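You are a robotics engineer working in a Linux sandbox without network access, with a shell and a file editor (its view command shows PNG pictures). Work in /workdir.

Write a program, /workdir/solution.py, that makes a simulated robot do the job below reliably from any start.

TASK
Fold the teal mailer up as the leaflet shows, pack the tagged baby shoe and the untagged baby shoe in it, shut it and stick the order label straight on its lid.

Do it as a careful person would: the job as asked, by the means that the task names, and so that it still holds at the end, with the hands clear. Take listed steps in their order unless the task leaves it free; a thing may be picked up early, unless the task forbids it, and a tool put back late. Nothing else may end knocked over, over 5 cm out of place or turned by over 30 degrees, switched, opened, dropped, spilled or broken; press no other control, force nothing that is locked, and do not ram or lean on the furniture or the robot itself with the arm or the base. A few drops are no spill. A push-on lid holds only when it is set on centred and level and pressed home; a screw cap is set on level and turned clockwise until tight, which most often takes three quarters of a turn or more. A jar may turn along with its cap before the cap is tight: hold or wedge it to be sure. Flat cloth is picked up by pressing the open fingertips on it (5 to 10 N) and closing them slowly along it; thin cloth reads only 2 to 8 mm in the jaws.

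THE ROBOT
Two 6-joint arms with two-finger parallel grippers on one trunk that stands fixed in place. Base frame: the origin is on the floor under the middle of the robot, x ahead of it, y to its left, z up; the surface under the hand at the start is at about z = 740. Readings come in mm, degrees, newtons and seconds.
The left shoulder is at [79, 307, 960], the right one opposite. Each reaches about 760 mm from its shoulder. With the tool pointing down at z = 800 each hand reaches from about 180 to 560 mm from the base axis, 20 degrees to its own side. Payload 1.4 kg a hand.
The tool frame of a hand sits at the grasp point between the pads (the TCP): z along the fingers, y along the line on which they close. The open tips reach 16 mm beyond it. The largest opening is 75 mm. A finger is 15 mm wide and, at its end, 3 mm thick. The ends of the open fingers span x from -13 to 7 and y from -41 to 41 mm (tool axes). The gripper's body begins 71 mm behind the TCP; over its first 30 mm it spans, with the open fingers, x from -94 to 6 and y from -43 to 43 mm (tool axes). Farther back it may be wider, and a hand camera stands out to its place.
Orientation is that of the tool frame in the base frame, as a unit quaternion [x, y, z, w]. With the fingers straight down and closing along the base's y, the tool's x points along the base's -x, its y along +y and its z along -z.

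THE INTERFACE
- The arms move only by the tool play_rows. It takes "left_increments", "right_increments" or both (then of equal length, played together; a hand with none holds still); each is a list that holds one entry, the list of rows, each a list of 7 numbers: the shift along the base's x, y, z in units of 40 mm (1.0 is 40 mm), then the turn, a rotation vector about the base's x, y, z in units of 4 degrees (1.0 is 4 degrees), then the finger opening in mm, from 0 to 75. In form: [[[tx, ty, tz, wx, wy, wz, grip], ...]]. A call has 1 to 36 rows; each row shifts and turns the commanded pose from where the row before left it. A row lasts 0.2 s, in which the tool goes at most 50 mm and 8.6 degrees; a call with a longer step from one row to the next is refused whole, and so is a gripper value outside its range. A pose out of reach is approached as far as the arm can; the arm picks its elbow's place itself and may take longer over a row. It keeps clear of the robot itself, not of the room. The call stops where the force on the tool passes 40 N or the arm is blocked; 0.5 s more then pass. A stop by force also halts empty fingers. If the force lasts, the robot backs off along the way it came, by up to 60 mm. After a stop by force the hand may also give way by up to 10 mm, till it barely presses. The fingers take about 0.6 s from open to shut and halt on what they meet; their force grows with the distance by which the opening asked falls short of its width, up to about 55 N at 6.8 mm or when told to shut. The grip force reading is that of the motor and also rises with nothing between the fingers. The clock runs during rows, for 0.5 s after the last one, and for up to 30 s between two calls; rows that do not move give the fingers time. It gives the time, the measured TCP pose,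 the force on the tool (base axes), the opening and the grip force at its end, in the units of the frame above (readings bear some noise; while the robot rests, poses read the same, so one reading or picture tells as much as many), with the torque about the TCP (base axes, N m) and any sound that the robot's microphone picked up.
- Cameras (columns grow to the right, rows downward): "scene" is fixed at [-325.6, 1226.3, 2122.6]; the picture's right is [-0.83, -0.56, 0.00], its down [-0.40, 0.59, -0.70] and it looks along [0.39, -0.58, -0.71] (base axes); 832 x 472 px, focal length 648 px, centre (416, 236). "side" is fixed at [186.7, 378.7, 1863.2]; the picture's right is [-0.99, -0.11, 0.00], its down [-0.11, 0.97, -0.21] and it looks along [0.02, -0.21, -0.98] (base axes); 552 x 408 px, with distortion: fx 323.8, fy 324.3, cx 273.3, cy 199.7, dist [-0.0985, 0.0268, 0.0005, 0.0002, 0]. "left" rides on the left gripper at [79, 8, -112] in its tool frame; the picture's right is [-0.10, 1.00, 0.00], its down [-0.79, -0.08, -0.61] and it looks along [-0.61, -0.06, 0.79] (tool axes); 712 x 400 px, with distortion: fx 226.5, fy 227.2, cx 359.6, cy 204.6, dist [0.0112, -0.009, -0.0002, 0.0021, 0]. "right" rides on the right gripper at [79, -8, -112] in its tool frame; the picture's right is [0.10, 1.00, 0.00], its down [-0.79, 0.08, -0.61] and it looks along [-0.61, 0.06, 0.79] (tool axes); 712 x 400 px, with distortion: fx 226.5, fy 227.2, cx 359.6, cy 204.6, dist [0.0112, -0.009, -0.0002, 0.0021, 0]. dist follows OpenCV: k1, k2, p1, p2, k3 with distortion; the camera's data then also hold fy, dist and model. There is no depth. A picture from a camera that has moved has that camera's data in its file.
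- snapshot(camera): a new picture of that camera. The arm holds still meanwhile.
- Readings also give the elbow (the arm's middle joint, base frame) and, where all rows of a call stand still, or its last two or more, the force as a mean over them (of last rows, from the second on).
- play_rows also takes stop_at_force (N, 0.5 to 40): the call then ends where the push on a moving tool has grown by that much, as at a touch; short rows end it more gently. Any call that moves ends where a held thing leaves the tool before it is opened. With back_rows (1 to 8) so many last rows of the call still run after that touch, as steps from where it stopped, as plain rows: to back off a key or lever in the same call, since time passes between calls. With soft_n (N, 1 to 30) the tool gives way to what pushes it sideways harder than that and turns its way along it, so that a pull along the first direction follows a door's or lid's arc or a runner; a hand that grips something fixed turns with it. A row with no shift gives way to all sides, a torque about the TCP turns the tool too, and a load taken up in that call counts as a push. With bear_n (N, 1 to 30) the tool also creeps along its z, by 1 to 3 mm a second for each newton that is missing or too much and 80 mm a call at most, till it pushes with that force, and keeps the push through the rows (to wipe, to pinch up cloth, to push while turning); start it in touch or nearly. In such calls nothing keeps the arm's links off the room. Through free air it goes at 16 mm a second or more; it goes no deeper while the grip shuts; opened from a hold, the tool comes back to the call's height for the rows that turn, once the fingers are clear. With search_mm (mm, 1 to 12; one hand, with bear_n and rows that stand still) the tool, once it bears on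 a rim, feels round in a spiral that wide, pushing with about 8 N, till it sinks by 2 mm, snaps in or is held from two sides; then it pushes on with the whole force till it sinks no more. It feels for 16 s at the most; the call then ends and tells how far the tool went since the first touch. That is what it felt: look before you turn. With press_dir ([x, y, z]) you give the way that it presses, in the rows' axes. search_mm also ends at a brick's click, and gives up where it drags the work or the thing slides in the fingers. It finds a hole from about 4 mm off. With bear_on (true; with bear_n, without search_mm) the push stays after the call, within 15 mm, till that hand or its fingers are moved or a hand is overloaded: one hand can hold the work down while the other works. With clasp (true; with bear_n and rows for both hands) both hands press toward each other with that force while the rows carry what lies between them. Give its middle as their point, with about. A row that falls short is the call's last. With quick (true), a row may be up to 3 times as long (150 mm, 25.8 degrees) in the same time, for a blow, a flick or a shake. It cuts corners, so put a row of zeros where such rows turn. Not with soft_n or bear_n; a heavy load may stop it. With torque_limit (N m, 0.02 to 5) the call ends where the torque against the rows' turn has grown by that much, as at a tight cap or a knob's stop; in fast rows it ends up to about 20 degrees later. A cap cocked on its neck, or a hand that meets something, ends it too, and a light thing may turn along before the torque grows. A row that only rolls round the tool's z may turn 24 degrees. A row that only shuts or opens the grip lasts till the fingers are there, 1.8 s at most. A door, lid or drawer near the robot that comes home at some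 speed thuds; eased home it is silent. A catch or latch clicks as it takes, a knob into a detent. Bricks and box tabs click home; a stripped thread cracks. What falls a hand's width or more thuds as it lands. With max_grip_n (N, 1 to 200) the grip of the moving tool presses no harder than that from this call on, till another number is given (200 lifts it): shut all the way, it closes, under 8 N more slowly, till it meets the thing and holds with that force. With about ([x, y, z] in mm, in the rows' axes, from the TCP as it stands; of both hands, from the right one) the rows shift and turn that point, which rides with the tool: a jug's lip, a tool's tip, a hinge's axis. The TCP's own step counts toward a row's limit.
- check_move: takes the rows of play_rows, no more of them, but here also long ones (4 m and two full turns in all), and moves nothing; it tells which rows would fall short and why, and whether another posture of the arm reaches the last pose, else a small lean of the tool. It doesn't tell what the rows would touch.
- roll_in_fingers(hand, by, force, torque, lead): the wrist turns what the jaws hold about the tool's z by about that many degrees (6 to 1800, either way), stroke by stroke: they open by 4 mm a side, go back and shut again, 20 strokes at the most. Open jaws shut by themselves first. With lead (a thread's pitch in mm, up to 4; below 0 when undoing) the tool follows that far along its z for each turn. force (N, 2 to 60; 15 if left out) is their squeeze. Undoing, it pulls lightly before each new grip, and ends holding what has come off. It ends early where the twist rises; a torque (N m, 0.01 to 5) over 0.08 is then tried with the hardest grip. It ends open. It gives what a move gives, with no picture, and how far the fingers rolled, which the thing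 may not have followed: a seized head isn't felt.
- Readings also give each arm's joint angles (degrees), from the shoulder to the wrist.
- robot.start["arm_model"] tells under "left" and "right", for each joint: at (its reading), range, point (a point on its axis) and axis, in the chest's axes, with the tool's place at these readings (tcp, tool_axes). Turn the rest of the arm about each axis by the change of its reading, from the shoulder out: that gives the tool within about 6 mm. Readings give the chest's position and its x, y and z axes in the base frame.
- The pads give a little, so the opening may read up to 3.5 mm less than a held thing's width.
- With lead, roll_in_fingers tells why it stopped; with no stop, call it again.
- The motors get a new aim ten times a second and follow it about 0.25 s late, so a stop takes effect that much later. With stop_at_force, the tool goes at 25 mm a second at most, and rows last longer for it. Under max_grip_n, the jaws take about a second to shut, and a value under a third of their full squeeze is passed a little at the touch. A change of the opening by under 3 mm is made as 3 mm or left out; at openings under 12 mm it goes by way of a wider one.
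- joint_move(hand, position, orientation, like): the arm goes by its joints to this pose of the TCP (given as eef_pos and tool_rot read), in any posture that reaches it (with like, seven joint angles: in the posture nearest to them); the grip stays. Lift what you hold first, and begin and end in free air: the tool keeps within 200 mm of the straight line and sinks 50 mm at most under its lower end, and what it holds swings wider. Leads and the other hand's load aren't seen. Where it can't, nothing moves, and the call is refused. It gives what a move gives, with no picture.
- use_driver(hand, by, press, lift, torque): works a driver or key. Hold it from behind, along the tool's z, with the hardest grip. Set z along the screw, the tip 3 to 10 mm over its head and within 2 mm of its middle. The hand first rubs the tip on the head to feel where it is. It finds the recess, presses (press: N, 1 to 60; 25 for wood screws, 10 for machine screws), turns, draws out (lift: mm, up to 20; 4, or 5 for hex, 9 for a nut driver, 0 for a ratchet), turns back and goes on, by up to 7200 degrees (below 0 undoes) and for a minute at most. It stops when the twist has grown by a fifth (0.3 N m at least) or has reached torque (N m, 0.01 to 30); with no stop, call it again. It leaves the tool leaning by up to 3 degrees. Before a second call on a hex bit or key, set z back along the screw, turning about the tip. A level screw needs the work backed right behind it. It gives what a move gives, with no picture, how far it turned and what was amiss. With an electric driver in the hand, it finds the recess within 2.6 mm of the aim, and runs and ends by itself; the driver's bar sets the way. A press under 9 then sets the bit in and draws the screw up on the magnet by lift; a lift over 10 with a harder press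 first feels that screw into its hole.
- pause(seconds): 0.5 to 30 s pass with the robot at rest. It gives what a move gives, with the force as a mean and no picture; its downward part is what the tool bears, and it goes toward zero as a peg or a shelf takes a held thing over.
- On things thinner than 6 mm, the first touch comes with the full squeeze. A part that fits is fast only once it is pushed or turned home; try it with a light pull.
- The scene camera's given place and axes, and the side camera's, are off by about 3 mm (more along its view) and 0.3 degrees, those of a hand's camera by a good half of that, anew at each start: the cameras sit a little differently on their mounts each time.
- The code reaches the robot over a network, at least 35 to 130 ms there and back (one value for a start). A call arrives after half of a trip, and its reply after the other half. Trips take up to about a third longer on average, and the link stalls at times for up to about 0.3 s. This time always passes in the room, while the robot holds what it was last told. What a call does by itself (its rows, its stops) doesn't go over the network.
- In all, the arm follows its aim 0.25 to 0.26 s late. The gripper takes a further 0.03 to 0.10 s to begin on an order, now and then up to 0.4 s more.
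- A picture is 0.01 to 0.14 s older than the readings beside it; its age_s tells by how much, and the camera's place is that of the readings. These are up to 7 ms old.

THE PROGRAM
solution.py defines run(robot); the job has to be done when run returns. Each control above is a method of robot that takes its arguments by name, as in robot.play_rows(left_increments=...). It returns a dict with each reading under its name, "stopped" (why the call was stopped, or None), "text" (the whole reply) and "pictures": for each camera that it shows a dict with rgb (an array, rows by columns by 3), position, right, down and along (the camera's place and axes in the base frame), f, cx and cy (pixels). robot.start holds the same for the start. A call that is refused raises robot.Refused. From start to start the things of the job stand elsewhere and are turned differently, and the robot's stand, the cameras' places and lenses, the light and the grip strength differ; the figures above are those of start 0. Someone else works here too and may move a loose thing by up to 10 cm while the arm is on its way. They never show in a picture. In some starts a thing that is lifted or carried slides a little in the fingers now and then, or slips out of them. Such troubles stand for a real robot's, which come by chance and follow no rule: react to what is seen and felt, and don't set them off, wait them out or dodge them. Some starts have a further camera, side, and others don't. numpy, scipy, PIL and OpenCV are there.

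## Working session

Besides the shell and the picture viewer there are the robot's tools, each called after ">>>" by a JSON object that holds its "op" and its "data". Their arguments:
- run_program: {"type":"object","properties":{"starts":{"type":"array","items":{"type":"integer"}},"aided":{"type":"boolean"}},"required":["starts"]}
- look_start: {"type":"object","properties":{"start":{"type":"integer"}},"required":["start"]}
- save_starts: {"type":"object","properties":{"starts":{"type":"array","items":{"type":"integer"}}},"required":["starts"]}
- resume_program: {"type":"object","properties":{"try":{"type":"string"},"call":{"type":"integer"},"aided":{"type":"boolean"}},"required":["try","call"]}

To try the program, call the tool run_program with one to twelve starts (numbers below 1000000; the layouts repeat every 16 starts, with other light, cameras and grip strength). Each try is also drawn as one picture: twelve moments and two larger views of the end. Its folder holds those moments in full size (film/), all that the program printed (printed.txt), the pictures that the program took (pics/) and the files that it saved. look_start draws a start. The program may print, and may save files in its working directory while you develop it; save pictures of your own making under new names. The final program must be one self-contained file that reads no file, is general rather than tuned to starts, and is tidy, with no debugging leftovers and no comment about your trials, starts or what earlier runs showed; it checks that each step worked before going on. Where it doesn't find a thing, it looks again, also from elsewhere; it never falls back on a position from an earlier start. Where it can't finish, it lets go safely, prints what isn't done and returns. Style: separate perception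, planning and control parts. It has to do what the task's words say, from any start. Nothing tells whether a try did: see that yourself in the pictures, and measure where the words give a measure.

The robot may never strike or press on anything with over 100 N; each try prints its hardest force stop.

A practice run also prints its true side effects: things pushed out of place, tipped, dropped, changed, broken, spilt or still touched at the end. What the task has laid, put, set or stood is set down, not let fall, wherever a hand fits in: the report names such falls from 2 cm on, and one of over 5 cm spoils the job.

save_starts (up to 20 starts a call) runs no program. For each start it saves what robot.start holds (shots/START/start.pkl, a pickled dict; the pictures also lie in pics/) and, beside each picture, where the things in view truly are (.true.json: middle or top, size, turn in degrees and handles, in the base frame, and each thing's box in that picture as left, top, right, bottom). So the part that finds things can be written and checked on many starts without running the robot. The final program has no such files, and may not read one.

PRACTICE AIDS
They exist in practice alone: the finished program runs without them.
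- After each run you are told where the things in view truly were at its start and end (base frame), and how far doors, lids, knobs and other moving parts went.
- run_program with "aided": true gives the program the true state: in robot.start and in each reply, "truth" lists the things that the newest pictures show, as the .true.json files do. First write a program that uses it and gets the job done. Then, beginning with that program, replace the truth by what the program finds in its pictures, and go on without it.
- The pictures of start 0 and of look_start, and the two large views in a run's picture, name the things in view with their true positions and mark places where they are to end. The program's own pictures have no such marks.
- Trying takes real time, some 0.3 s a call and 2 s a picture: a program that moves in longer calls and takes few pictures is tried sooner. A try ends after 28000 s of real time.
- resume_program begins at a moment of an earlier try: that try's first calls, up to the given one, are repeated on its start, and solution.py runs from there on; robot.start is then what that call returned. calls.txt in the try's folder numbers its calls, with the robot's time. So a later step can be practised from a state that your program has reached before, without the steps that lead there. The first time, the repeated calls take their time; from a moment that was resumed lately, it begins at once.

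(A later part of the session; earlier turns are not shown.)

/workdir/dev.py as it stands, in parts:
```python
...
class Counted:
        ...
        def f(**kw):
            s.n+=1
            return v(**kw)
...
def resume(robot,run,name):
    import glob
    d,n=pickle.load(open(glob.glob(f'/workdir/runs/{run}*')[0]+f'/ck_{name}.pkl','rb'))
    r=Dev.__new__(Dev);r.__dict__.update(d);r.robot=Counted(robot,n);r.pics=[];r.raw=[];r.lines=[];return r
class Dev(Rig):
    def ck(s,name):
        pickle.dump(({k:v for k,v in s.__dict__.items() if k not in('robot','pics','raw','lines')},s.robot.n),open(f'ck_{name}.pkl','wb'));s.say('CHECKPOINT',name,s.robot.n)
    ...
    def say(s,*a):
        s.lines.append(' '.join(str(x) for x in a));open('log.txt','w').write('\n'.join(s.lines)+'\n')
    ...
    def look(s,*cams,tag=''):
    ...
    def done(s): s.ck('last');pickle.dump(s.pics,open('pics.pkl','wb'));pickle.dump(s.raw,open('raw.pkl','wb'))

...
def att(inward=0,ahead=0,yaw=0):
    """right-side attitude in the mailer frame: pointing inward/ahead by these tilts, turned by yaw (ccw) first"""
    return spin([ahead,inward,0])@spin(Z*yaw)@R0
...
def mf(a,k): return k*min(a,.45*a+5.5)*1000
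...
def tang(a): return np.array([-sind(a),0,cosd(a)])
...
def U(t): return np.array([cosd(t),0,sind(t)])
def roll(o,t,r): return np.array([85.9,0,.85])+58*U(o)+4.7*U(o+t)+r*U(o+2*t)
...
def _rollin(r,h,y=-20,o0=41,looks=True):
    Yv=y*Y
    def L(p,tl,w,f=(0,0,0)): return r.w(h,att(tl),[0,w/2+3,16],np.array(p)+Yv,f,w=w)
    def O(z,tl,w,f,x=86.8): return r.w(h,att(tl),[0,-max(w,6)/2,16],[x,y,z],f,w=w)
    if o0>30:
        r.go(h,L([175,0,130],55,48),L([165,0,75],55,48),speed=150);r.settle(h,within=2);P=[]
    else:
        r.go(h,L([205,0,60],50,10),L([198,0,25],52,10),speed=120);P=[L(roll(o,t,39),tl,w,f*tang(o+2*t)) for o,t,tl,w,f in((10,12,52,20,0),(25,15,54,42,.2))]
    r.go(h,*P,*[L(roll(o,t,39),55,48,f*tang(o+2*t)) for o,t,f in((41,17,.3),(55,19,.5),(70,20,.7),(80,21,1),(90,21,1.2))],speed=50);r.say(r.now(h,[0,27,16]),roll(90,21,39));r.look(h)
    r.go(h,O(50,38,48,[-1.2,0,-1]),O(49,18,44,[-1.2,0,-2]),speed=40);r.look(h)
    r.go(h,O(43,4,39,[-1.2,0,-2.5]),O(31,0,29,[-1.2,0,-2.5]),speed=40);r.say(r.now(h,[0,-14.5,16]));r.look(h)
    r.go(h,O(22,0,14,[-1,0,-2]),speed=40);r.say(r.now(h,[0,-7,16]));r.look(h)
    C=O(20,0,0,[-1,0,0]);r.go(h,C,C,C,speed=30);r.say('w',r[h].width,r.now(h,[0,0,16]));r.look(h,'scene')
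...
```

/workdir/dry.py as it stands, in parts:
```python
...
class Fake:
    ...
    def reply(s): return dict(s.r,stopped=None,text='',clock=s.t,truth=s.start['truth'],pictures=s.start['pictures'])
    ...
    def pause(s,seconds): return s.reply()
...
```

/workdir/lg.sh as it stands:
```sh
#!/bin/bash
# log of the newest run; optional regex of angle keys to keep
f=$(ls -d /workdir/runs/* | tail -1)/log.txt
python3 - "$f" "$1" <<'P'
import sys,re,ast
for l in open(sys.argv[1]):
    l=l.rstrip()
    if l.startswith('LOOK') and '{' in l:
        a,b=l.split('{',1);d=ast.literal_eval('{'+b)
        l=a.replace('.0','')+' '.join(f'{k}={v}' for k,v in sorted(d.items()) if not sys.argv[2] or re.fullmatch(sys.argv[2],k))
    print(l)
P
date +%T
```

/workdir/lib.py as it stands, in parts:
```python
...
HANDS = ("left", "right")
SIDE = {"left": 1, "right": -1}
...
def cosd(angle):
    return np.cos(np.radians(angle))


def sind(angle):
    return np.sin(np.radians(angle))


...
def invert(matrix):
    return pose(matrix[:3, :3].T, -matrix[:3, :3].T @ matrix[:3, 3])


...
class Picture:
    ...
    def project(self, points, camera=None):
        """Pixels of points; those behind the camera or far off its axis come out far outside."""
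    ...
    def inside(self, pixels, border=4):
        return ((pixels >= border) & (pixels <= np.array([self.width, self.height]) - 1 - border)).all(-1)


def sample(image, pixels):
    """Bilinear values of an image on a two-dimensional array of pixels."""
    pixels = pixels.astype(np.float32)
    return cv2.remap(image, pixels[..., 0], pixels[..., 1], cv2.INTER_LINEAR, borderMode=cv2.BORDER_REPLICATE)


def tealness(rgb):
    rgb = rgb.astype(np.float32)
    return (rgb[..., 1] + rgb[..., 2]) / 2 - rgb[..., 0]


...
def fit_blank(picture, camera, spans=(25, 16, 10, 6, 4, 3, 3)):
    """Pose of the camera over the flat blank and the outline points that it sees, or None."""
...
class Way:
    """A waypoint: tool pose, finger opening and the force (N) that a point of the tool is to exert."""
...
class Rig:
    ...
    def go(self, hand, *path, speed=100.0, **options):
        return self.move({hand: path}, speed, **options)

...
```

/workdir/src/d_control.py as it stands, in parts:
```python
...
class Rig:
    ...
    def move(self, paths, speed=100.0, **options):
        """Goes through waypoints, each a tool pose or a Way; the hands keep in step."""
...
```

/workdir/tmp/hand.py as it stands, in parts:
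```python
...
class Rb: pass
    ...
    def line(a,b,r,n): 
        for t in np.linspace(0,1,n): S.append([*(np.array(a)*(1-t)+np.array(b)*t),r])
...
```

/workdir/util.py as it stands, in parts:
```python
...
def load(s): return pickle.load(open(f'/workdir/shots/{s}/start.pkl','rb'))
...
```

```bash
cd /workdir && ./lg.sh 'F|B|R.*|L.e'
```

```text
w 1.3
LOOK 0  [355, -23, 741] -88 tilt 0 B=60.4 F=89.3 Lbe=76.5 Lfe=78.3 Rbe=77.1 Rfe=85.7 Ri=11.7 Ro=35.8
LOOK 1  [369, -21, 741] -88 tilt 0 B=60.3 F=89.8 Lbe=76.5 Lfe=78.2 Rbe=77.1 Rfe=86.4 Ri=11.7 Ro=35.8
[ 45.2 -64.1  23.9]
[ 49.3 -63.1  23.9]
LOOK 3  [369, -21, 741] -88 tilt 0 B=60.3 F=89.9 Lbe=76.5 Lfe=78.2 Rbe=77.1 Rfe=86.4 Ri=11.7 Ro=35.8 Rt=14.6
CHECKPOINT over 234
[89.4 64.3 62.8]
LOOK 4  [369, -21, 741] -88 tilt 0 B=63.7 F=89.9 Lbe=76.8 Lfe=78.2 Rbe=77.1 Rfe=86.5 Ri=11.7 Ro=35.8 Rt=14.6
[91.4 37.3 56.7]
LOOK 5  [369, -21, 741] -88 tilt 0 F=89.9 Lbe=72.4 Lfe=78.2 Rbe=88.5 Rfe=86.4 Ro=34.8 Rt=14.6
[91.7 37.1 56.1]
LOOK 6  [369, -21, 741] -88 tilt 0 F=89.9 Lbe=72.3 Lfe=78.3 Rbe=88.5 Rfe=86.4 Ri=11.7 Ro=34.8 Rt=14.6
LOOK 7  [369, -21, 741] -88 tilt 0 B=91.6 F=90.1 Lbe=72.3 Lfe=78.4 Rfe=86.6 Ri=11.7 Ro=34.8
CHECKPOINT earheld 243
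[ 58.6 -19.5  99.2] [58.1  0.  92.2]
LOOK 9  [369, -21, 741] -88 tilt 0 F=90.2 Lbe=72.3 Lfe=78.6 Rbe=89.6 Rfe=89.6 Ri=0.7 Ro=90.0 Rt=-6.6
LOOK 10  [369, -21, 741] -88 tilt 0 F=90.3 Lbe=72.2 Lfe=78.6 Rbe=89.5 Rfe=89.5 Ri=6.2 Ro=87.7 Rt=0.8
[ 85.9 -18.2  39.1]
LOOK 11  [369, -21, 741] -88 tilt 0 F=90.4 Lbe=72.2 Lfe=78.6 Rbe=89.7 Rfe=89.7 Ri=11.4 Ro=90.1 Rt=5.0
  ! 367.7 stopped in row 2 (right hand): the held thing left the tool; the commanded pose is now the measured one [] [0.3, -0.9, -0.2] [-0.4, -0.3, 1.2]
[ 88.6 -20.2  41.3]
LOOK 12  [368, -20, 741] -88 tilt 0 F=90.1 Lbe=72.9 Lfe=80.3 Rbe=89.5 Rfe=89.5 Ri=11.1 Ro=88.8 Rt=4.9
w 3.4 [ 82.  -17.6  40.5]
LOOK 13  [369, -19, 741] -87 tilt 0 F=89.9 Lbe=75.9 Lfe=81.6 Rbe=89.9 Rfe=89.8 Ri=9.8 Ro=90.4 Rt=-4.4
CHECKPOINT clamp 258
10.2 [ 79.2 -18.1  40.5]
LOOK 15  [369, -19, 741] -87 tilt 0 F=89.8 Lbe=76.0 Lfe=81.6 Rbe=89.5 Rfe=89.5 Ri=9.2 Ro=89.0 Rt=-2.7
25.1 [ 71.3 -17.8  40.7]
LOOK 16  [369, -19, 741] -87 tilt 0 F=89.8 Lbe=76.2 Lfe=81.6 Rbe=89.6 Rfe=89.5 Ri=7.5 Ro=89.5 Rt=-1.2
CHECKPOINT last 262
15:59:48
```

```bash
cd /workdir
cp solution.py tmp/s057.py
sed -i 's/r.go(h,L(\[175,0,130\],55,48),L(\[165,0,75\],55,48),speed=150);r.settle(h,within=2);P=\[\]/r.go(h,L([195,0,130],55,48),L([185,0,62],55,48),speed=150);P=[L(roll(33,14,38),55,48)]/' dev.py
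cat > solution.py <<'E'
import sys
sys.path.insert(0,'/workdir')
from dev import *
def run(robot):
    r=resume(robot,'057','earheld')
    try: exp(r)
    finally: r.done()
def exp(r):
    h,g='right','left';tp=[0,0,16]
    r.rollin(h);r.ck('clamp')
    def O(z,w,f,x=86.8): return r.w(h,att(0),[0,-max(w,6)/2,16],[x,-20,z],f,w=w)
    for w in (10,25):
        r.go(h,O(20,w,[-1,0,0]),O(20,w,[-1,0,0]),O(20,w,[-1,0,0]),speed=30);r.say(r[h].width,r.now(h,[0,0,16]));r.look(h)
E
python3 dry.py
```

```text
dry: time 13 {}
```

>>> {"op": "resume_program", "data": {"try": "057_start3", "call": 243, "aided": true}}

```text
start 3: the program ran to its end; ended at 369 s after 16 calls; force stops 0; side effects: mailer left front ear is still touched; mailer left back ear is still touched; mailer right side is still touched; mailer right inner is still touched; mailer right dust is still touched; picture: runs/058_start3/film.png
truly, at the start (base frame, mm): teal mailer middle [431.0, -43.0, 741.0], turned -87.0 degrees; tagged baby shoe middle [430.0, 258.0, 761.0], turned 87.0 degrees; teal mailer inside top [435.0, -43.0, 742.0], turned -87.0 degrees; untagged baby shoe middle [610.0, 205.0, 761.0], turned -59.0 degrees; order label middle [542.0, -427.0, 815.0], turned -55.0 degrees; teal mailer right front ear middle [347.0, -159.0, 741.0], turned to -0.0 degrees (shut 90.0, open 0.0); teal mailer left front ear middle [335.0, 63.0, 741.0], turned to -0.0 degrees (shut 90.0, open 0.0); teal mailer right wall top middle [439.0, -189.0, 741.0], turned to 0.0 degrees (shut 90.0, open 0.0); teal mailer right outer wall middle [437.0, -158.0, 741.0], turned to 0.0 degrees (shut 90.0, open 0.0); teal mailer right inner wall middle [440.0, -220.0, 741.0], turned to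 0.0 degrees (shut 90.0, open 0.0); teal mailer left wall top middle [423.0, 103.0, 741.0], turned to 0.0 degrees (shut 90.0, open 0.0); teal mailer left inner wall middle [421.0, 134.0, 741.0], turned to 0.0 degrees (shut 90.0, open 0.0); teal mailer left outer wall middle [425.0, 72.0, 741.0], turned to 0.0 degrees (shut 90.0, open 0.0); teal mailer front wall middle [340.0, -48.0, 741.0], turned to 0.0 degrees (shut 90.0, open 0.0); teal mailer right back ear middle [526.0, -149.0, 741.0], turned to 0.0 degrees (shut 90.0, open 0.0); teal mailer left back ear middle [514.0, 73.0, 741.0], turned to 0.0 degrees (shut 90.0, open 0.0)
truly, at the end (base frame, mm): teal mailer middle [369.0, -21.0, 741.0], turned -88.0 degrees; tagged baby shoe middle [430.0, 258.0, 761.0], turned 87.0 degrees; teal mailer inside top [373.0, -20.0, 742.0], turned -88.0 degrees; untagged baby shoe middle [610.0, 205.0, 761.0], turned -59.0 degrees; order label middle [542.0, -427.0, 815.0], turned -55.0 degrees; teal mailer right inner wall middle [372.0, -99.0, 772.0], turned to 99.2 degrees (shut 90.0, open 0.0); teal mailer right front ear middle [338.0, -106.0, 768.0], turned to 89.6 degrees (shut 90.0, open 0.0); teal mailer right outer wall middle [372.0, -107.0, 770.0], turned to 89.5 degrees (shut 90.0, open 0.0); teal mailer right wall top middle [372.0, -104.0, 800.0], turned to 75.5 degrees (shut 90.0, open 0.0); teal mailer right back ear middle [406.0, -103.0, 768.0], turned to 89.6 degrees (shut 90.0, open 0.0); teal mailer left front ear middle [330.0, 66.0, 768.0], turned to 79.2 degrees (shut 90.0, open 0.0); teal mailer left back ear middle [400.0, 73.0, 768.0], turned to 72.5 degrees (shut 90.0, open 0.0); teal mailer left outer wall middle [364.0, 94.0, 741.0], turned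 to 0.1 degrees (shut 90.0, open 0.0); teal mailer front wall middle [307.0, -23.0, 770.0], turned to 90.6 degrees (shut 90.0, open 0.0); teal mailer left wall top middle [363.0, 126.0, 741.0], turned to 0.7 degrees (shut 90.0, open 0.0); teal mailer left inner wall middle [361.0, 156.0, 742.0], turned to 0.5 degrees (shut 90.0, open 0.0)
truly, parts that move: teal mailer right front ear turns from 90 (shut) to 0 (open) degrees: -0 at the start, -0 to 90 on the way, 89.6 at the end; teal mailer left front ear turns from 90 (shut) to 0 (open) degrees: -0 at the start, -0 to 79.2 on the way, 79.2 at the end; teal mailer right wall top turns from 90 (shut) to 0 (open) degrees: 0 at the start, 0 to 96 on the way, 75.5 at the end; teal mailer right outer wall turns from 90 (shut) to 0 (open) degrees: 0 at the start, 0 to 90.4 on the way, 89.5 at the end; teal mailer right inner wall turns from 90 (shut) to 0 (open) degrees: 0 at the start, 0 to 107.2 on the way, 99.2 at the end; teal mailer left wall top turns from 90 (shut) to 0 (open) degrees: 0 at the start, 0 to 0.7 on the way, 0.7 at the end; teal mailer left inner wall turns from 90 (shut) to 0 (open) degrees: 0 at the start, 0 to 0.5 on the way, 0.5 at the end; teal mailer left outer wall turns from 90 (shut) to 0 (open) degrees: 0 at the start, 0 to 0.6 on the way, 0.1 at the end
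```

```bash
cd /workdir && ./lg.sh 'F|B|R.*|L.e'
```

```text
[ 60.1 -20.8  88.3] [58.1  0.  92.2]
LOOK 0  [369, -21, 741] -88 tilt 0 F=90.2 Lbe=72.3 Lfe=78.6 Rbe=90.0 Rfe=90.0 Ri=19.2 Ro=90.4 Rt=25.9
LOOK 1  [369, -21, 741] -88 tilt 0 F=90.2 Lbe=72.3 Lfe=78.6 Rbe=90.0 Rfe=90.0 Ri=27.6 Ro=90.4 Rt=64.8
[ 86.2 -19.1  29.2]
LOOK 2  [369, -21, 741] -88 tilt 0 F=90.4 Lbe=72.3 Lfe=78.7 Rbe=89.6 Rfe=89.6 Ri=46.1 Ro=89.7 Rt=96.0
[ 85.4 -18.8  26. ]
LOOK 3  [369, -21, 741] -88 tilt 0 F=90.5 Lbe=72.4 Lfe=79.0 Rbe=89.8 Rfe=89.8 Ri=68.5 Ro=90.3 Rt=95.7
w 6.0 [ 82.5 -18.9  26.5]
LOOK 4  [369, -21, 741] -88 tilt 0 F=90.5 Lbe=72.5 Lfe=79.1 Rbe=89.6 Rfe=89.6 Ri=107.2 Ro=89.8 Rt=73.1
CHECKPOINT clamp 255
10.2 [ 80.9 -20.1  20. ]
LOOK 6  [369, -21, 741] -88 tilt 0 F=90.5 Lbe=72.5 Lfe=79.2 Rbe=89.6 Rfe=89.6 Ri=98.5 Ro=89.5 Rt=76.3
25.2 [ 73.6 -19.3  18.4]
LOOK 7  [369, -21, 741] -88 tilt 0 F=90.6 Lbe=72.5 Lfe=79.2 Rbe=89.6 Rfe=89.6 Ri=99.2 Ro=89.5 Rt=75.5
CHECKPOINT last 259
16:03:32
```

```bash
cd /workdir && cat > tmp/slot.py <<'E'
import sys,glob,pickle
sys.path.insert(0,'/workdir')
from dev import *
best=[]
for run in sorted(glob.glob('/workdir/runs/0[23]*')):
    try: P=pickle.load(open(run+'/pics.pkl','rb'));d,n=pickle.load(open(run+'/ck_last.pkl','rb'))
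    except Exception as e: continue
    for k,(tag,c,p,*_) in enumerate(P):
        if c not in HANDS: continue
        try: f=fit_blank(p,invert(d['B'])@p.pose)
        except Exception: continue
        if f is None: continue
        cam=f[0]
        for sx in(1,-1):
            for sy in(1,-1):
                q=np.array([81.*sx,32*sy,1.7]);uv=p.project(q,cam)
                if p.inside(uv,20) and tealness(p.rgb)[int(uv[1])-6:int(uv[1])+7,int(uv[0])-6:int(uv[0])+7].mean()>30: best.append((np.linalg.norm(cam[:3,3]-q),run,k,sx,sy,cam,p))
best.sort(key=lambda t:t[0]);ims=[]
for d,run,k,sx,sy,cam,p in best[:24:4]:
    print(round(d),run[-10:],k,sx,sy,cam[:3,3])
    Yy,Xx=np.meshgrid(np.arange(0,62,.125),np.arange(65,95,.125),indexing='ij')
    im=sample(p.rgb,p.project(np.stack([Xx*sx,Yy*sy,Xx*0+1.7],-1),cam)).copy()
    for x in(70,75,80,85,90): cv2.line(im,((x-65)*8,0),((x-65)*8,40),(255,255,0),1)
    ims.append(im)
cv2.imwrite('/workdir/tmp/o.png',np.hstack(ims)[:,:,::-1])
E
python3 tmp/slot.py
```

```text
112 027_start3 3 1 1 [156.6 -30.7  56. ]
135 029_start3 11 -1 -1 [-179.4   36.1   64.8]
175 038_start3 1 1 -1 [ 102.4 -168.7  109.7]
184 022_start3 9 -1 1 [-145.1 -128.1   66.7]
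184 022_start3 7 -1 1 [-145.1 -128.1   66.7]
184 022_start3 0 -1 1 [-145.  -128.2   66.7]
```

View /workdir/tmp/o.png

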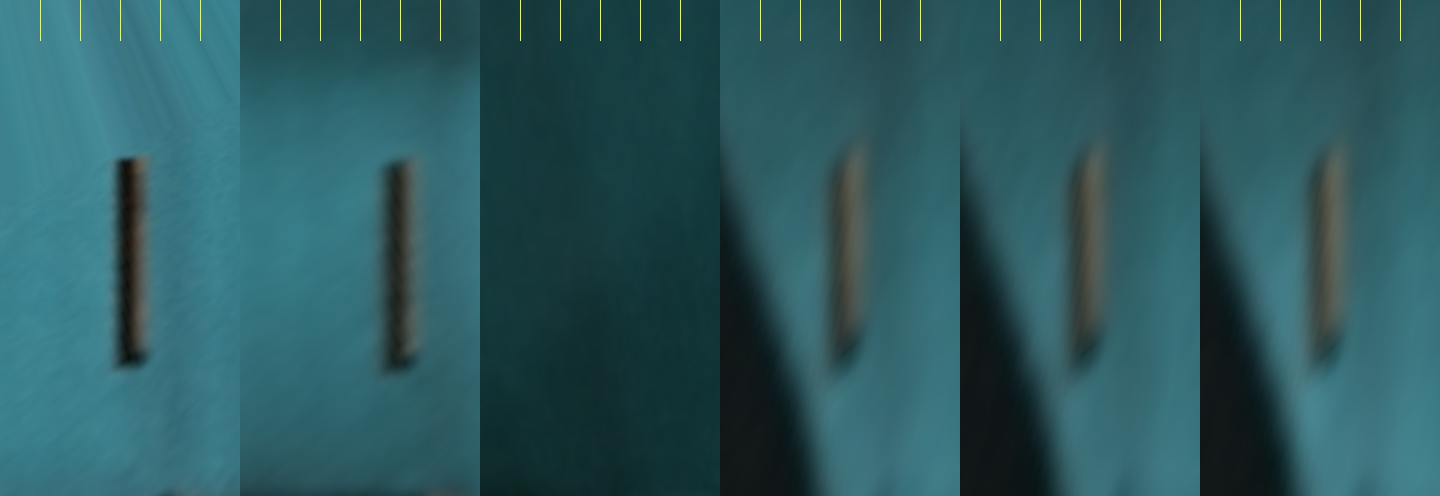

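```bash
cd /workdir
cat > solution.py <<'E'
import sys
sys.path.insert(0,'/workdir')
from dev import *
def run(robot):
    r=resume(robot,'058','clamp')
    try: exp(r)
    finally: r.done()
def exp(r):
    h,g='right','left';y=-20
    def O(z,w,f,x=86.8): return r.w(h,att(0),[0,-max(w,6)/2,16],[x,y,z],f,w=w)
    r.go(h,O(22,0,[-1,0,0]),O(22,0,[-1,0,0]),O(22,0,[-1,0,0]),max_grip_n=4);r.say(r[h].width,r[h].reading['right_finger_force']);r.look(h)
    r.go(h,O(20,0,[-1,0,-6]),speed=30);r.say(r[h].width,r.now(h,[0,0,16]));r.look(h)
    r.go(h,O(18,0,[-1,0,-12]),speed=30);r.say(r[h].width,r.now(h,[0,0,16]));r.look(h,'scene');r.ck('slid')
    r.go(h,O(12,0,[-1,0,0]),O(12,25,[-1,0,0]),O(12,25,[-1,0,0]),speed=30);r.look(h)
    r.go(h,O(12,25,[0,0,0],x=95),O(90,25,[0,0,0],x=95),speed=100);r.look(h,'scene');r.ck('side1')
E
python3 dry.py
```

```text
dry: time 3 {}
```

>>> {"op": "resume_program", "data": {"try": "058_start3", "call": 255, "aided": true}}

```text
start 3: the program ran to its end; ended at 373 s after 12 calls; force stops 0; side effects: mailer left front ear is still touched; mailer left back ear is still touched; picture: runs/059_start3/film.png
truly, at the start (base frame, mm): teal mailer middle [431.0, -43.0, 741.0], turned -87.0 degrees; tagged baby shoe middle [430.0, 258.0, 761.0], turned 87.0 degrees; teal mailer inside top [435.0, -43.0, 742.0], turned -87.0 degrees; untagged baby shoe middle [610.0, 205.0, 761.0], turned -59.0 degrees; order label middle [542.0, -427.0, 815.0], turned -55.0 degrees; teal mailer right front ear middle [347.0, -159.0, 741.0], turned to -0.0 degrees (shut 90.0, open 0.0); teal mailer left front ear middle [335.0, 63.0, 741.0], turned to -0.0 degrees (shut 90.0, open 0.0); teal mailer right wall top middle [439.0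, -189.0, 741.0], turned to 0.0 degrees (shut 90.0, open 0.0); teal mailer right outer wall middle [437.0, -158.0, 741.0], turned to 0.0 degrees (shut 90.0, open 0.0); teal mailer right inner wall middle [440.0, -220.0, 741.0], turned to 0.0 degrees (shut 90.0, open 0.0); teal mailer left wall top middle [423.0, 103.0, 741.0], turned to 0.0 degrees (shut 90.0, open 0.0); teal mailer left inner wall middle [421.0, 134.0, 741.0], turned to 0.0 degrees (shut 90.0, open 0.0); teal mailer left outer wall middle [425.0, 72.0, 741.0], turned to 0.0 degrees (shut 90.0, open 0.0); teal mailer front wall middle [340.0, -48.0, 741.0], turned to 0.0 degrees (shut 90.0, open 0.0); teal mailer right back ear middle [526.0, -149.0, 741.0], turned to 0.0 degrees (shut 90.0, open 0.0); teal mailer left back ear middle [514.0, 73.0, 741.0], turned to 0.0 degrees (shut 90.0, open 0.0)
truly, at the end (base frame, mm): teal mailer middle [369.0, -21.0, 741.0], turned -88.0 degrees; tagged baby shoe middle [430.0, 258.0, 761.0], turned 87.0 degrees; teal mailer inside top [373.0, -20.0, 742.0], turned -88.0 degrees; untagged baby shoe middle [610.0, 205.0, 761.0], turned -59.0 degrees; order label middle [542.0, -427.0, 815.0], turned -55.0 degrees; teal mailer right wall top middle [372.0, -104.0, 799.0], turned to 88.6 degrees (shut 90.0, open 0.0); teal mailer left front ear middle [330.0, 66.0, 768.0], turned to 79.3 degrees (shut 90.0, open 0.0); teal mailer left back ear middle [400.0, 72.0, 768.0], turned to 72.6 degrees (shut 90.0, open 0.0); teal mailer left outer wall middle [364.0, 94.0, 741.0], turned to 0.1 degrees (shut 90.0, open 0.0); teal mailer right inner wall middle [372.0, -101.0, 771.0], turned to 90.7 degrees (shut 90.0, open 0.0); teal mailer right outer wall middle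 [373.0, -107.0, 770.0], turned to 89.5 degrees (shut 90.0, open 0.0); teal mailer right front ear middle [338.0, -106.0, 768.0], turned to 89.6 degrees (shut 90.0, open 0.0); teal mailer left wall top middle [363.0, 126.0, 741.0], turned to 0.7 degrees (shut 90.0, open 0.0); teal mailer right back ear middle [406.0, -103.0, 768.0], turned to 89.6 degrees (shut 90.0, open 0.0); teal mailer left inner wall middle [361.0, 156.0, 742.0], turned to 0.5 degrees (shut 90.0, open 0.0); teal mailer front wall middle [307.0, -23.0, 770.0], turned to 90.7 degrees (shut 90.0, open 0.0)
truly, parts that move: teal mailer right front ear turns from 90 (shut) to 0 (open) degrees: -0 at the start, -0 to 90 on the way, 89.6 at the end; teal mailer left front ear turns from 90 (shut) to 0 (open) degrees: -0 at the start, -0 to 79.3 on the way, 79.3 at the end; teal mailer right wall top turns from 90 (shut) to 0 (open) degrees: 0 at the start, 0 to 96 on the way, 88.6 at the end; teal mailer right outer wall turns from 90 (shut) to 0 (open) degrees: 0 at the start, 0 to 90.4 on the way, 89.5 at the end; teal mailer right inner wall turns from 90 (shut) to 0 (open) degrees: 0 at the start, 0 to 107.2 on the way, 90.7 at the end; teal mailer left wall top turns from 90 (shut) to 0 (open) degrees: 0 at the start, 0 to 0.7 on the way, 0.7 at the end; teal mailer left inner wall turns from 90 (shut) to 0 (open) degrees: 0 at the start, 0 to 0.5 on the way, 0.5 at the end; teal mailer left outer wall turns from 90 (shut) to 0 (open) degrees: 0 at the start, 0 to 0.1 on the way, 0.1 at the end
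```

```bash
cd /workdir && ./lg.sh 'F|B|R.*|L.e'
```

```text
6.2 17.6
LOOK 0  [369, -21, 741] -88 tilt 0 F=90.5 Lbe=72.5 Lfe=79.2 Rbe=89.6 Rfe=89.6 Ri=107.1 Ro=89.8 Rt=73.1
6.2 [ 82.6 -18.6  25.7]
LOOK 1  [369, -21, 741] -88 tilt 0 F=90.5 Lbe=72.5 Lfe=79.2 Rbe=89.6 Rfe=89.6 Ri=106.9 Ro=89.8 Rt=73.3
  ! 369.0 None ['heard: click, click'] [-1.1, 1.5, 8.8] [0.8, 0.5, 19.3]
6.2 [ 83.3 -18.6  23.3]
LOOK 2  [369, -21, 741] -88 tilt 0 F=90.6 Lbe=72.5 Lfe=79.2 Rbe=89.6 Rfe=89.6 Ri=90.7 Ro=89.6 Rt=89.8
CHECKPOINT slid 262
LOOK 4  [369, -21, 741] -88 tilt 0 F=90.7 Lbe=72.6 Lfe=79.3 Rbe=89.6 Rfe=89.6 Ri=90.7 Ro=89.5 Rt=88.6
LOOK 5  [369, -21, 741] -88 tilt 0 F=90.7 Lbe=72.6 Lfe=79.3 Rbe=89.6 Rfe=89.6 Ri=90.7 Ro=89.5 Rt=88.6
CHECKPOINT side1 267
CHECKPOINT last 267
16:07:23
```

```bash
cd /workdir
cat >> dev.py <<'E'
def _preset(r,h,y=-20):
    tp=np.array([3,3,16.]);hinge=np.array([146.2,y,0]);R=att(0);Yv=y*Y
    r.quick(h,R,tp,hinge[:2],[1,0],59.3,.0012,50,F=5,v=80);r.look(h)
    r.go(h,r.w(h,R,tp,hinge+75*U(42)),r.w(h,R,tp,[220,y,25]),r.w(h,R,tp,[216,y,10]),r.w(h,R,tp,[214,y,3]),speed=80);r.look(h)
    r.go(h,*[r.w(h,att(tl),[3,5,9],roll(o,t,57)+Yv,mf(t,.002)/57*tang(o+2*t)-F*U(o+2*t)) for o,t,F,tl in((2,4,0,0),(2,4,3,0),(6,13,3,0),(14,21,2,0),(25,27,1,8),(34,31,0,20))],speed=40);r.look(h)
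    r.go(h,r.w(h,att(30),tp,[170,y,85]),speed=100)
Dev.preset=_preset
def _seat(r,h,y=-20):
    def O(z,w,f,x=86.8): return r.w(h,att(0),[0,-max(w,6)/2,16],[x,y,z],f,w=w)
    r.go(h,O(22,0,[-1,0,0]),O(22,0,[-1,0,0]),max_grip_n=4);r.go(h,O(20,0,[-1,0,-6]),O(18,0,[-1,0,-14]),speed=30);r.say(r[h].width,r[h].reading[h+'_finger_force'],r.now(h,[0,0,16]));r.look(h,'scene')
Dev.seat=_seat
E
cat > solution.py <<'E'
import sys
sys.path.insert(0,'/workdir')
from dev import *
def run(robot):
    r=resume(robot,'059','slid')
    try: exp(r)
    finally: r.done()
def exp(r):
    g,h='right','left';y=-20
    H=r.w(g,att(0),[0,0,16],[83.3,-19,23],[-1.5,0,-16],w=0);H.point=np.array([0,12,30.])
    r.go(g,Way(H.tool),Way(H.tool),max_grip_n=200);r.go(g,H);r.off(h,50);r.look(h,'scene')
    r.preset(h);r.ck('set');r.rollin(h,o0=11);r.ck('clamp');r.seat(h);r.ck('slid')
    def O(k,z,w,x=83.3): return r.w(k,att(0),[0,0,16],[x,y,z],w=w)
    r.move({k:[O(k,20,0),O(k,20,25),O(k,20,25),O(k,110,25)] for k in HANDS},speed=100,max_grip_n=200);r.look(h,'scene');r.ck('box')
E
python3 dry.py
```

```text
dry: time 31 {'L12 hh': 4}
```

>>> {"op": "resume_program", "data": {"try": "059_start3", "call": 262, "aided": true}}

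```text
start 3: the program ran to its end; ended at 412 s after 35 calls; force stops 0; side effects: none; picture: runs/060_start3/film.png
truly, at the start (base frame, mm): teal mailer middle [431.0, -43.0, 741.0], turned -87.0 degrees; tagged baby shoe middle [430.0, 258.0, 761.0], turned 87.0 degrees; teal mailer inside top [435.0, -43.0, 742.0], turned -87.0 degrees; untagged baby shoe middle [610.0, 205.0, 761.0], turned -59.0 degrees; order label middle [542.0, -427.0, 815.0], turned -55.0 degrees; teal mailer right front ear middle [347.0, -159.0, 741.0], turned to -0.0 degrees (shut 90.0, open 0.0); teal mailer left front ear middle [335.0, 63.0, 741.0], turned to -0.0 degrees (shut 90.0, open 0.0); teal mailer right wall top middle [439.0, -189.0, 741.0], turned to 0.0 degrees (shut 90.0, open 0.0); teal mailer right outer wall middle [437.0, -158.0, 741.0], turned to 0.0 degrees (shut 90.0, open 0.0); teal mailer right inner wall middle [440.0, -220.0, 741.0], turned to 0.0 degrees (shut 90.0, open 0.0); teal mailer left wall top middle [423.0, 103.0, 741.0], turned to 0.0 degrees (shut 90.0, open 0.0); teal mailer left inner wall middle [421.0, 134.0, 741.0], turned to 0.0 degrees (shut 90.0, open 0.0); teal mailer left outer wall middle [425.0, 72.0, 741.0], turned to 0.0 degrees (shut 90.0, open 0.0); teal mailer front wall middle [340.0, -48.0, 741.0], turned to 0.0 degrees (shut 90.0, open 0.0); teal mailer right back ear middle [526.0, -149.0, 741.0], turned to 0.0 degrees (shut 90.0, open 0.0); teal mailer left back ear middle [514.0, 73.0, 741.0], turned to 0.0 degrees (shut 90.0, open 0.0)
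truly, at the end (base frame, mm): teal mailer middle [370.0, -22.0, 741.0], turned -87.0 degrees; tagged baby shoe middle [430.0, 258.0, 761.0], turned 87.0 degrees; teal mailer inside top [374.0, -22.0, 742.0], turned -87.0 degrees; untagged baby shoe middle [610.0, 205.0, 761.0], turned -59.0 degrees; order label middle [542.0, -427.0, 815.0], turned -55.0 degrees; teal mailer right wall top middle [374.0, -106.0, 799.0], turned to 89.1 degrees (shut 90.0, open 0.0); teal mailer right inner wall middle [373.0, -103.0, 771.0], turned to 90.3 degrees (shut 90.0, open 0.0); teal mailer right outer wall middle [374.0, -108.0, 770.0], turned to 89.5 degrees (shut 90.0, open 0.0); teal mailer left front ear middle [332.0, 65.0, 768.0], turned to 78.7 degrees (shut 90.0, open 0.0); teal mailer left back ear middle [403.0, 74.0, 768.0], turned to 65.4 degrees (shut 90.0, open 0.0); teal mailer left outer wall middle [365.0, 93.0, 741.0], turned to 0.2 degrees (shut 90.0, open 0.0); teal mailer front wall middle [309.0, -25.0, 770.0], turned to 91.3 degrees (shut 90.0, open 0.0); teal mailer right lid wing middle [487.0, -97.0, 841.0], turned to 84.8 degrees (shut 90.0, open 0.0); teal mailer left lid wing middle [480.0, 62.0, 841.0], turned to 84.8 degrees (shut 90.0, open 0.0); teal mailer left wall top middle [363.0, 124.0, 741.0], turned to 0.2 degrees (shut 90.0, open 0.0); teal mailer back wall middle [432.0, -19.0, 770.0], turned to 90.0 degrees (shut 90.0, open 0.0)
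truly, parts that move: teal mailer right front ear turns from 90 (shut) to 0 (open) degrees: -0 at the start, -0 to 89.9 on the way, 89.6 at the end; teal mailer left front ear turns from 90 (shut) to 0 (open) degrees: -0 at the start, -0 to 93.8 on the way, 78.7 at the end; teal mailer right wall top turns from 90 (shut) to 0 (open) degrees: 0 at the start, 0 to 90.2 on the way, 89.1 at the end; teal mailer right outer wall turns from 90 (shut) to 0 (open) degrees: 0 at the start, 0 to 90.4 on the way, 89.5 at the end; teal mailer right inner wall turns from 90 (shut) to 0 (open) degrees: 0 at the start, 0 to 107.2 on the way, 90.3 at the end; teal mailer left wall top turns from 90 (shut) to 0 (open) degrees: 0 at the start, 0 to 0.7 on the way, 0.2 at the end; teal mailer left inner wall turns from 90 (shut) to 0 (open) degrees: 0 at the start, 0 to 0.7 on the way, 0.3 at the end; teal mailer left outer wall turns from 90 (shut) to 0 (open) degrees: 0 at the start, 0 to 0.4 on the way, 0.2 at the end
```

```bash
cd /workdir && ./lg.sh 'F|B|L.*|Rt|Ri|lid'
```

```text
LOOK 0  [369, -21, 741] -87 tilt 0 B=91.1 F=90.6 Lbe=73.0 Lfe=78.6 Lo=0.3 Lw=93.3 Ri=90.7 Rt=89.8
quick [215.  -22.3   0.7] [205.1 -21.6   0.8] r 45.9 a 64.4
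LOOK 2  [369, -21, 741] -87 tilt 0 F=90.6 Lbe=73.0 Lfe=78.6 Li=0.3 Lo=0.4 Ri=90.6 Rt=89.8
LOOK 3  [369, -21, 741] -87 tilt 0 B=91.0 F=90.6 Lfe=78.6 Li=0.3 Lo=0.4 Ri=90.6 Rt=89.8
LOOK 4  [369, -21, 741] -87 tilt 0 B=91.0 F=90.6 Lbe=72.9 Lfe=78.6 Li=0.3 Lo=0.4 Ri=90.6 Rt=89.9
CHECKPOINT set 278
[ 58.5 -21.5  90.3] [58.1  0.  92.2]
LOOK 5  [369, -21, 741] -87 tilt 0 B=91.0 F=90.6 Lbe=72.9 Lfe=86.1 Li=0.3 Lo=0.4 Ri=90.6 Rt=89.9
LOOK 6  [369, -21, 741] -87 tilt 0 B=91.0 F=90.5 Lbe=72.9 Lfe=90.2 Li=0.3 Lo=0.4 Ri=90.6 Rt=89.9
[ 82.5 -19.6  27. ]
LOOK 7  [369, -21, 741] -87 tilt 0 B=91.0 F=90.5 Lbe=72.9 Lfe=93.8 Li=0.3 Lo=0.4 Ri=90.6 Rt=89.9
[ 83.6 -22.5  18.7]
LOOK 8  [369, -21, 741] -87 tilt 0 F=90.5 Lbe=72.9 Lfe=92.8 Li=0.3 Lo=0.4 Ri=90.6 Rt=89.9
w 1.1 [ 82.  -22.8  17.2]
LOOK 9  [369, -23, 741] -87 tilt 0 F=90.9 Lbe=72.9 Lfe=90.8 Li=0.3 Lo=0.4 Ri=90.3 Rt=90.1
CHECKPOINT clamp 290
2.1 7.9 [ 82.5 -21.4   9.4]
LOOK 11  [370, -23, 741] -87 tilt 0 F=91.3 Lbe=70.4 Lfe=90.7 Li=0.3 Lo=0.4 Ri=90.3 Rt=90.2
CHECKPOINT slid 294
LOOK 13  [370, -22, 741] -87 tilt 0 F=91.3 Lbe=65.4 Lfe=78.7 Lw=84.8 Ri=90.3 Rt=89.1
CHECKPOINT box 297
CHECKPOINT last 297
16:12:20
```

```bash
cd /workdir
cat > solution.py <<'E'
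import sys
sys.path.insert(0,'/workdir')
from dev import *
def run(robot):
    r=resume(robot,'060','set')
    try: exp(r)
    finally: r.done()
def trial(s,h,w,th,F,y,down=5,top=12,dwell=1):
    hinge=np.array([146.2,y,0.]);L=59.3;e=hinge+L*X;R=att(th)
    tp=[0,-w/2,16] if w else [0,3,16]
    s.go(h,s.w(h,R,tp,e+9*X+12*Z,w=w),speed=150);s.go(h,s.w(h,R,tp,e+7*X+3*Z),speed=60)
    s.go(h,s.w(h,R,tp,e+7*X,-Z),s.w(h,R,tp,e+7*X,-2.5*Z),s.w(h,R,tp,e+7*X,-down*Z),speed=30);out=[s.now(h,tp)]
    s.go(h,s.w(h,R,tp,e,-(F+down*.6)*X-down*Z),speed=20);out.append(s.now(h,tp))
    if dwell>1: s.go(h,s.w(h,R,tp,e,-F*X-Z),speed=20);out.append(s.now(h,tp))
    r0=np.clip(out[-1][0]-hinge[0]+.7,L-4,L+4)
    s.go(h,*[s.w(h,R,tp,hinge+r0*U(a),.03*a*tang(a)-F*U(a)) for a in (0,top/2,top)],speed=50);out.append(s.now(h,tp));s.look(h);a=sum(s.ang[k] for k in('Li','Lt','Lo'));s.lines.pop()
    s.robot.pause(seconds=2.0);s.look(h);b=sum(s.ang[k] for k in('Li','Lt','Lo'));s.lines.pop()
    s.say(w,th,F,y,dwell,*out,f'{a:.1f} {b:.1f}')
    s.go(h,s.w(h,R,tp,s.now(h,tp)+2*Z),s.w(h,R,tp,e+12*X+14*Z),speed=100)
def exp(r):
    h='left';r.go(h,r.w(h,att(0),[0,0,16],[215,-10,70]),speed=150)
    for a in ((0,-4,5,-20),(0,-4,5,-8),(40,7,5,-8),(40,7,3,-8),(40,15,4,-8),(60,4,4,-8),(40,22,4,-8)):
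        for d in (1,2): trial(r,h,*a,dwell=d)
E
python3 dry.py 2>&1 | tail -3
```

```text
    s.go(h,*[s.w(h,R,tp,hinge+r0*U(a),.03*a*tang(a)-F*U(a)) for a in (0,top/2,top)],speed=50);out.append(s.now(h,tp));s.look(h);a=sum(s.ang[k] for k in('Li','Lt','Lo'));s.lines.pop()
                                                                                                                                      ~~~~~^^^
KeyError: 'Li'
```

```bash
cd /workdir && sed -i "s/s.ang\[k\]/s.ang.get(k,0)/g" solution.py && python3 dry.py 2>&1 | tail -3
```

```text
dry: time 57 {}
```

>>> {"op": "resume_program", "data": {"try": "060_start3", "call": 278, "aided": true}}

```text
start 3: the program ran to its end; ended at 541 s after 134 calls; force stops 0; side effects: mailer right side is still touched; mailer right inner is still touched; picture: runs/061_start3/film.png
truly, at the start (base frame, mm): teal mailer middle [431.0, -43.0, 741.0], turned -87.0 degrees; tagged baby shoe middle [430.0, 258.0, 761.0], turned 87.0 degrees; teal mailer inside top [435.0, -43.0, 742.0], turned -87.0 degrees; untagged baby shoe middle [610.0, 205.0, 761.0], turned -59.0 degrees; order label middle [542.0, -427.0, 815.0], turned -55.0 degrees; teal mailer right front ear middle [347.0, -159.0, 741.0], turned to -0.0 degrees (shut 90.0, open 0.0); teal mailer left front ear middle [335.0, 63.0, 741.0], turned to -0.0 degrees (shut 90.0, open 0.0); teal mailer right wall top middle [439.0, -189.0, 741.0], turned to 0.0 degrees (shut 90.0, open 0.0); teal mailer right outer wall middle [437.0, -158.0, 741.0], turned to 0.0 degrees (shut 90.0, open 0.0); teal mailer right inner wall middle [440.0, -220.0, 741.0], turned to 0.0 degrees (shut 90.0, open 0.0); teal mailer left wall top middle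 [423.0, 103.0, 741.0], turned to 0.0 degrees (shut 90.0, open 0.0); teal mailer left inner wall middle [421.0, 134.0, 741.0], turned to 0.0 degrees (shut 90.0, open 0.0); teal mailer left outer wall middle [425.0, 72.0, 741.0], turned to 0.0 degrees (shut 90.0, open 0.0); teal mailer front wall middle [340.0, -48.0, 741.0], turned to 0.0 degrees (shut 90.0, open 0.0); teal mailer right back ear middle [526.0, -149.0, 741.0], turned to 0.0 degrees (shut 90.0, open 0.0); teal mailer left back ear middle [514.0, 73.0, 741.0], turned to 0.0 degrees (shut 90.0, open 0.0)
truly, at the end (base frame, mm): teal mailer middle [371.0, -25.0, 741.0], turned -88.0 degrees; tagged baby shoe middle [430.0, 258.0, 761.0], turned 87.0 degrees; teal mailer inside top [375.0, -25.0, 742.0], turned -88.0 degrees; untagged baby shoe middle [610.0, 205.0, 761.0], turned -59.0 degrees; order label middle [542.0, -427.0, 815.0], turned -55.0 degrees; teal mailer right inner wall middle [375.0, -106.0, 770.0], turned to 90.0 degrees (shut 90.0, open 0.0); teal mailer right outer wall middle [375.0, -111.0, 770.0], turned to 90.4 degrees (shut 90.0, open 0.0); teal mailer right front ear middle [341.0, -110.0, 768.0], turned to 90.0 degrees (shut 90.0, open 0.0); teal mailer right wall top middle [375.0, -108.0, 799.0], turned to 90.4 degrees (shut 90.0, open 0.0); teal mailer left inner wall middle [364.0, 152.0, 742.0], turned to 0.8 degrees (shut 90.0, open 0.0); teal mailer right back ear middle [409.0, -107.0, 768.0], turned to 90.0 degrees (shut 90.0, open 0.0); teal mailer left wall top middle [365.0, 121.0, 741.0], turned to 0.6 degrees (shut 90.0, open 0.0); teal mailer front wall middle [310.0, -28.0, 770.0], turned to 90.3 degrees (shut 90.0, open 0.0); teal mailer left outer wall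 middle [367.0, 90.0, 741.0], turned to -0.0 degrees (shut 90.0, open 0.0); teal mailer back wall middle [433.0, -23.0, 770.0], turned to 90.5 degrees (shut 90.0, open 0.0); teal mailer left front ear middle [333.0, 62.0, 768.0], turned to 78.4 degrees (shut 90.0, open 0.0)
truly, parts that move: teal mailer right front ear turns from 90 (shut) to 0 (open) degrees: -0 at the start, -0 to 90 on the way, 90 at the end; teal mailer left front ear turns from 90 (shut) to 0 (open) degrees: -0 at the start, -0 to 79.3 on the way, 78.4 at the end; teal mailer right wall top turns from 90 (shut) to 0 (open) degrees: 0 at the start, 0 to 90.4 on the way, 90.4 at the end; teal mailer right outer wall turns from 90 (shut) to 0 (open) degrees: 0 at the start, 0 to 90.4 on the way, 90.4 at the end; teal mailer right inner wall turns from 90 (shut) to 0 (open) degrees: 0 at the start, 0 to 90.7 on the way, 90 at the end; teal mailer left wall top turns from 90 (shut) to 0 (open) degrees: 0 at the start, 0 to 6.3 on the way, 0.6 at the end; teal mailer left inner wall turns from 90 (shut) to 0 (open) degrees: 0 at the start, 0 to 6.4 on the way, 0.8 at the end; teal mailer left outer wall turns from 90 (shut) to 0 (open) degrees: 0 at the start, 0 to 3.6 on the way, -0 at the end
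```

```bash
cd /workdir && ./lg.sh 'F|B|L.*|Rt|Ri|lid'
```

```text
0 -4 5 -20 1 [215.5 -22.3   0.9] [205.3 -21.6   0.8] [204.6 -21.9  13.3] 12.9 13.1
0 -4 5 -20 2 [214.7 -19.7   0.9] [204.9 -19.9   0.6] [205.5 -19.8   0.9] [204.1 -19.8  13.3] 11.9 12.1
0 -4 5 -8 1 [213.7  -5.3   0.8] [202.7  -5.6   0.9] [201.7  -6.   12.3] 12.6 12.8
0 -4 5 -8 2 [214.8 -10.5   0.5] [202.3  -9.4   0.5] [203.   -9.1   0.9] [202.   -9.3  12.1] 11.4 11.9
40 7 5 -8 1 [215.5 -10.8   0.8] [202.1  -8.9   1.3] [201.8  -9.3  12. ] 9.5 9.8
40 7 5 -8 2 [214.6 -10.9   1. ] [201.7  -9.    1.3] [202.4  -9.2   1.5] [201.4  -8.2  12.3] 10.5 10.6
40 7 3 -8 1 [214.1 -10.2   1.1] [201.9  -8.6   1.1] [202.   -8.2  11.5] 8.5 8.9
40 7 3 -8 2 [214. -10.   1.] [201.5  -9.1   1.2] [202.5  -9.1   1.3] [201.7  -9.2  11.9] 8.6 8.8
40 15 4 -8 1 [214.4 -11.6   1.4] [201.1  -8.4   1.6] [200.5  -8.3  12.5] 9.4 9.6
40 15 4 -8 2 [214.  -11.6   1.5] [200.6  -8.5   1.4] [201.6  -8.2   1.6] [200.6  -8.4  12.2] 8.8 9.0
60 4 4 -8 1 [213.5  -7.1   1. ] [199.8  -6.9   1.3] [200.1  -7.3  10.4] 7.9 8.1
60 4 4 -8 2 [216.6 -12.8   1.1] [199.9 -11.5   1.1] [200.9 -12.    1.2] [200.1 -11.8  11.2] 8.7 8.9
40 22 4 -8 1 [214.6 -10.7   1.8] [199.1  -7.7   2. ] [198.6  -7.7  12.2] 11.3 11.5
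40 22 4 -8 2 [213.9 -12.5   1.5] [199.6  -9.5   2. ] [200.3  -9.4   2.2] [199.2  -9.5  13.1] 10.5 10.6
CHECKPOINT last 412
16:25:53
```

```bash
cd /workdir
cat >> dev.py <<'E'
def _edge(s,h,R,hinge,run,L,k,top,F=4.5,w=40,down=5,v=50,stops=()):
    """open-jaw edge lift; R leans so that the trailing finger is the lower"""
    hinge=np.array([*hinge,0.]);run=np.array([*run,0.]);e=hinge+L*run;tp=np.array([0,np.sign(R[:,1]@run)*w/2,16])
    u=lambda a:run*cosd(a)+Z*sind(a);t=lambda a:Z*cosd(a)-run*sind(a)
    s.go(h,s.w(h,R,tp,e+9*run+20*Z,w=w),speed=150);s.go(h,s.w(h,R,tp,e+7*run+4*Z),speed=60)
    s.go(h,s.w(h,R,tp,e+7*run,-Z),s.w(h,R,tp,e+7*run,-2.5*Z),s.w(h,R,tp,e+7*run,-down*Z),speed=30);out=[s.now(h,tp)]
    s.go(h,s.w(h,R,tp,e,-(F+down*.6)*run-down*Z),s.w(h,R,tp,e,-F*run-Z),speed=20);out.append(s.now(h,tp));r0=np.clip((out[1]-hinge)@run,L-6,L+6)
    way=lambda a:s.w(h,R,tp,hinge+r0*u(a),mf(a,k)/L*t(a)-np.interp(a,[40,80],[F,.8*F])*u(a));a0=0
    for a1 in (*stops,top):
        s.go(h,*[way(a) for a in np.linspace(a0,a1,int((a1-a0)/8)+2)],speed=v);p=s.now(h,tp)-hinge;a0=a1
        s.say('edge',*out,f'r0 {r0:.1f} r {np.hypot(p@run,p[2]):.1f} a {np.degrees(np.arctan2(p[2],p@run)):.1f}');s.look(h)
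    ok=np.hypot(p@run,p[2])>r0-5
    s.go(h,s.w(h,R,tp,hinge+(r0+2)*u(top)),s.w(h,R,tp,hinge+(r0+12)*u(top-10)),s.w(h,R,tp,hinge+(r0+14)*u(top-10)+25*run),speed=100)
    return ok
Dev.edge=_edge
E
cat > solution.py <<'E'
import sys
sys.path.insert(0,'/workdir')
from dev import *
def run(robot):
    r=resume(robot,'060','set')
    try: exp(r)
    finally: r.done()
def exp(r):
    h='left';y=-20;r.go(h,r.w(h,att(0),[0,0,16],[215,-10,70]),speed=150)
    r.edge(h,att(10),[146.2,-8],[1,0],59.3,.0012,75,stops=(25,50));r.look(h);r.ck('set')
    r.rollin(h,o0=11);r.ck('clamp');r.seat(h);r.ck('slid')
    def O(k,z,w,x=83.3): return r.w(k,att(0),[0,0,16],[x,y,z],w=w)
    r.move({k:[O(k,20,0),O(k,20,25),O(k,20,25),O(k,110,25)] for k in HANDS},speed=100,max_grip_n=200);r.look(h,'scene');r.ck('box')
E
sed -i 's/r.go(h,L(\[205,0,60\],50,10),L(\[198,0,25\],52,10),speed=120);P=.*/r.go(h,L([222,0,60],52,0),L([215,0,14],55,0),speed=120);P=[L(roll(o,t,39),tl,w,f*tang(o+2*t)) for o,t,tl,w,f in((0,7,55,0,0),(10,12,55,20,0),(25,15,55,42,.2))]/' dev.py
python3 dry.py 2>&1 | tail -3
```

```text
dry: time 24 {'L11 hh': 4}
```

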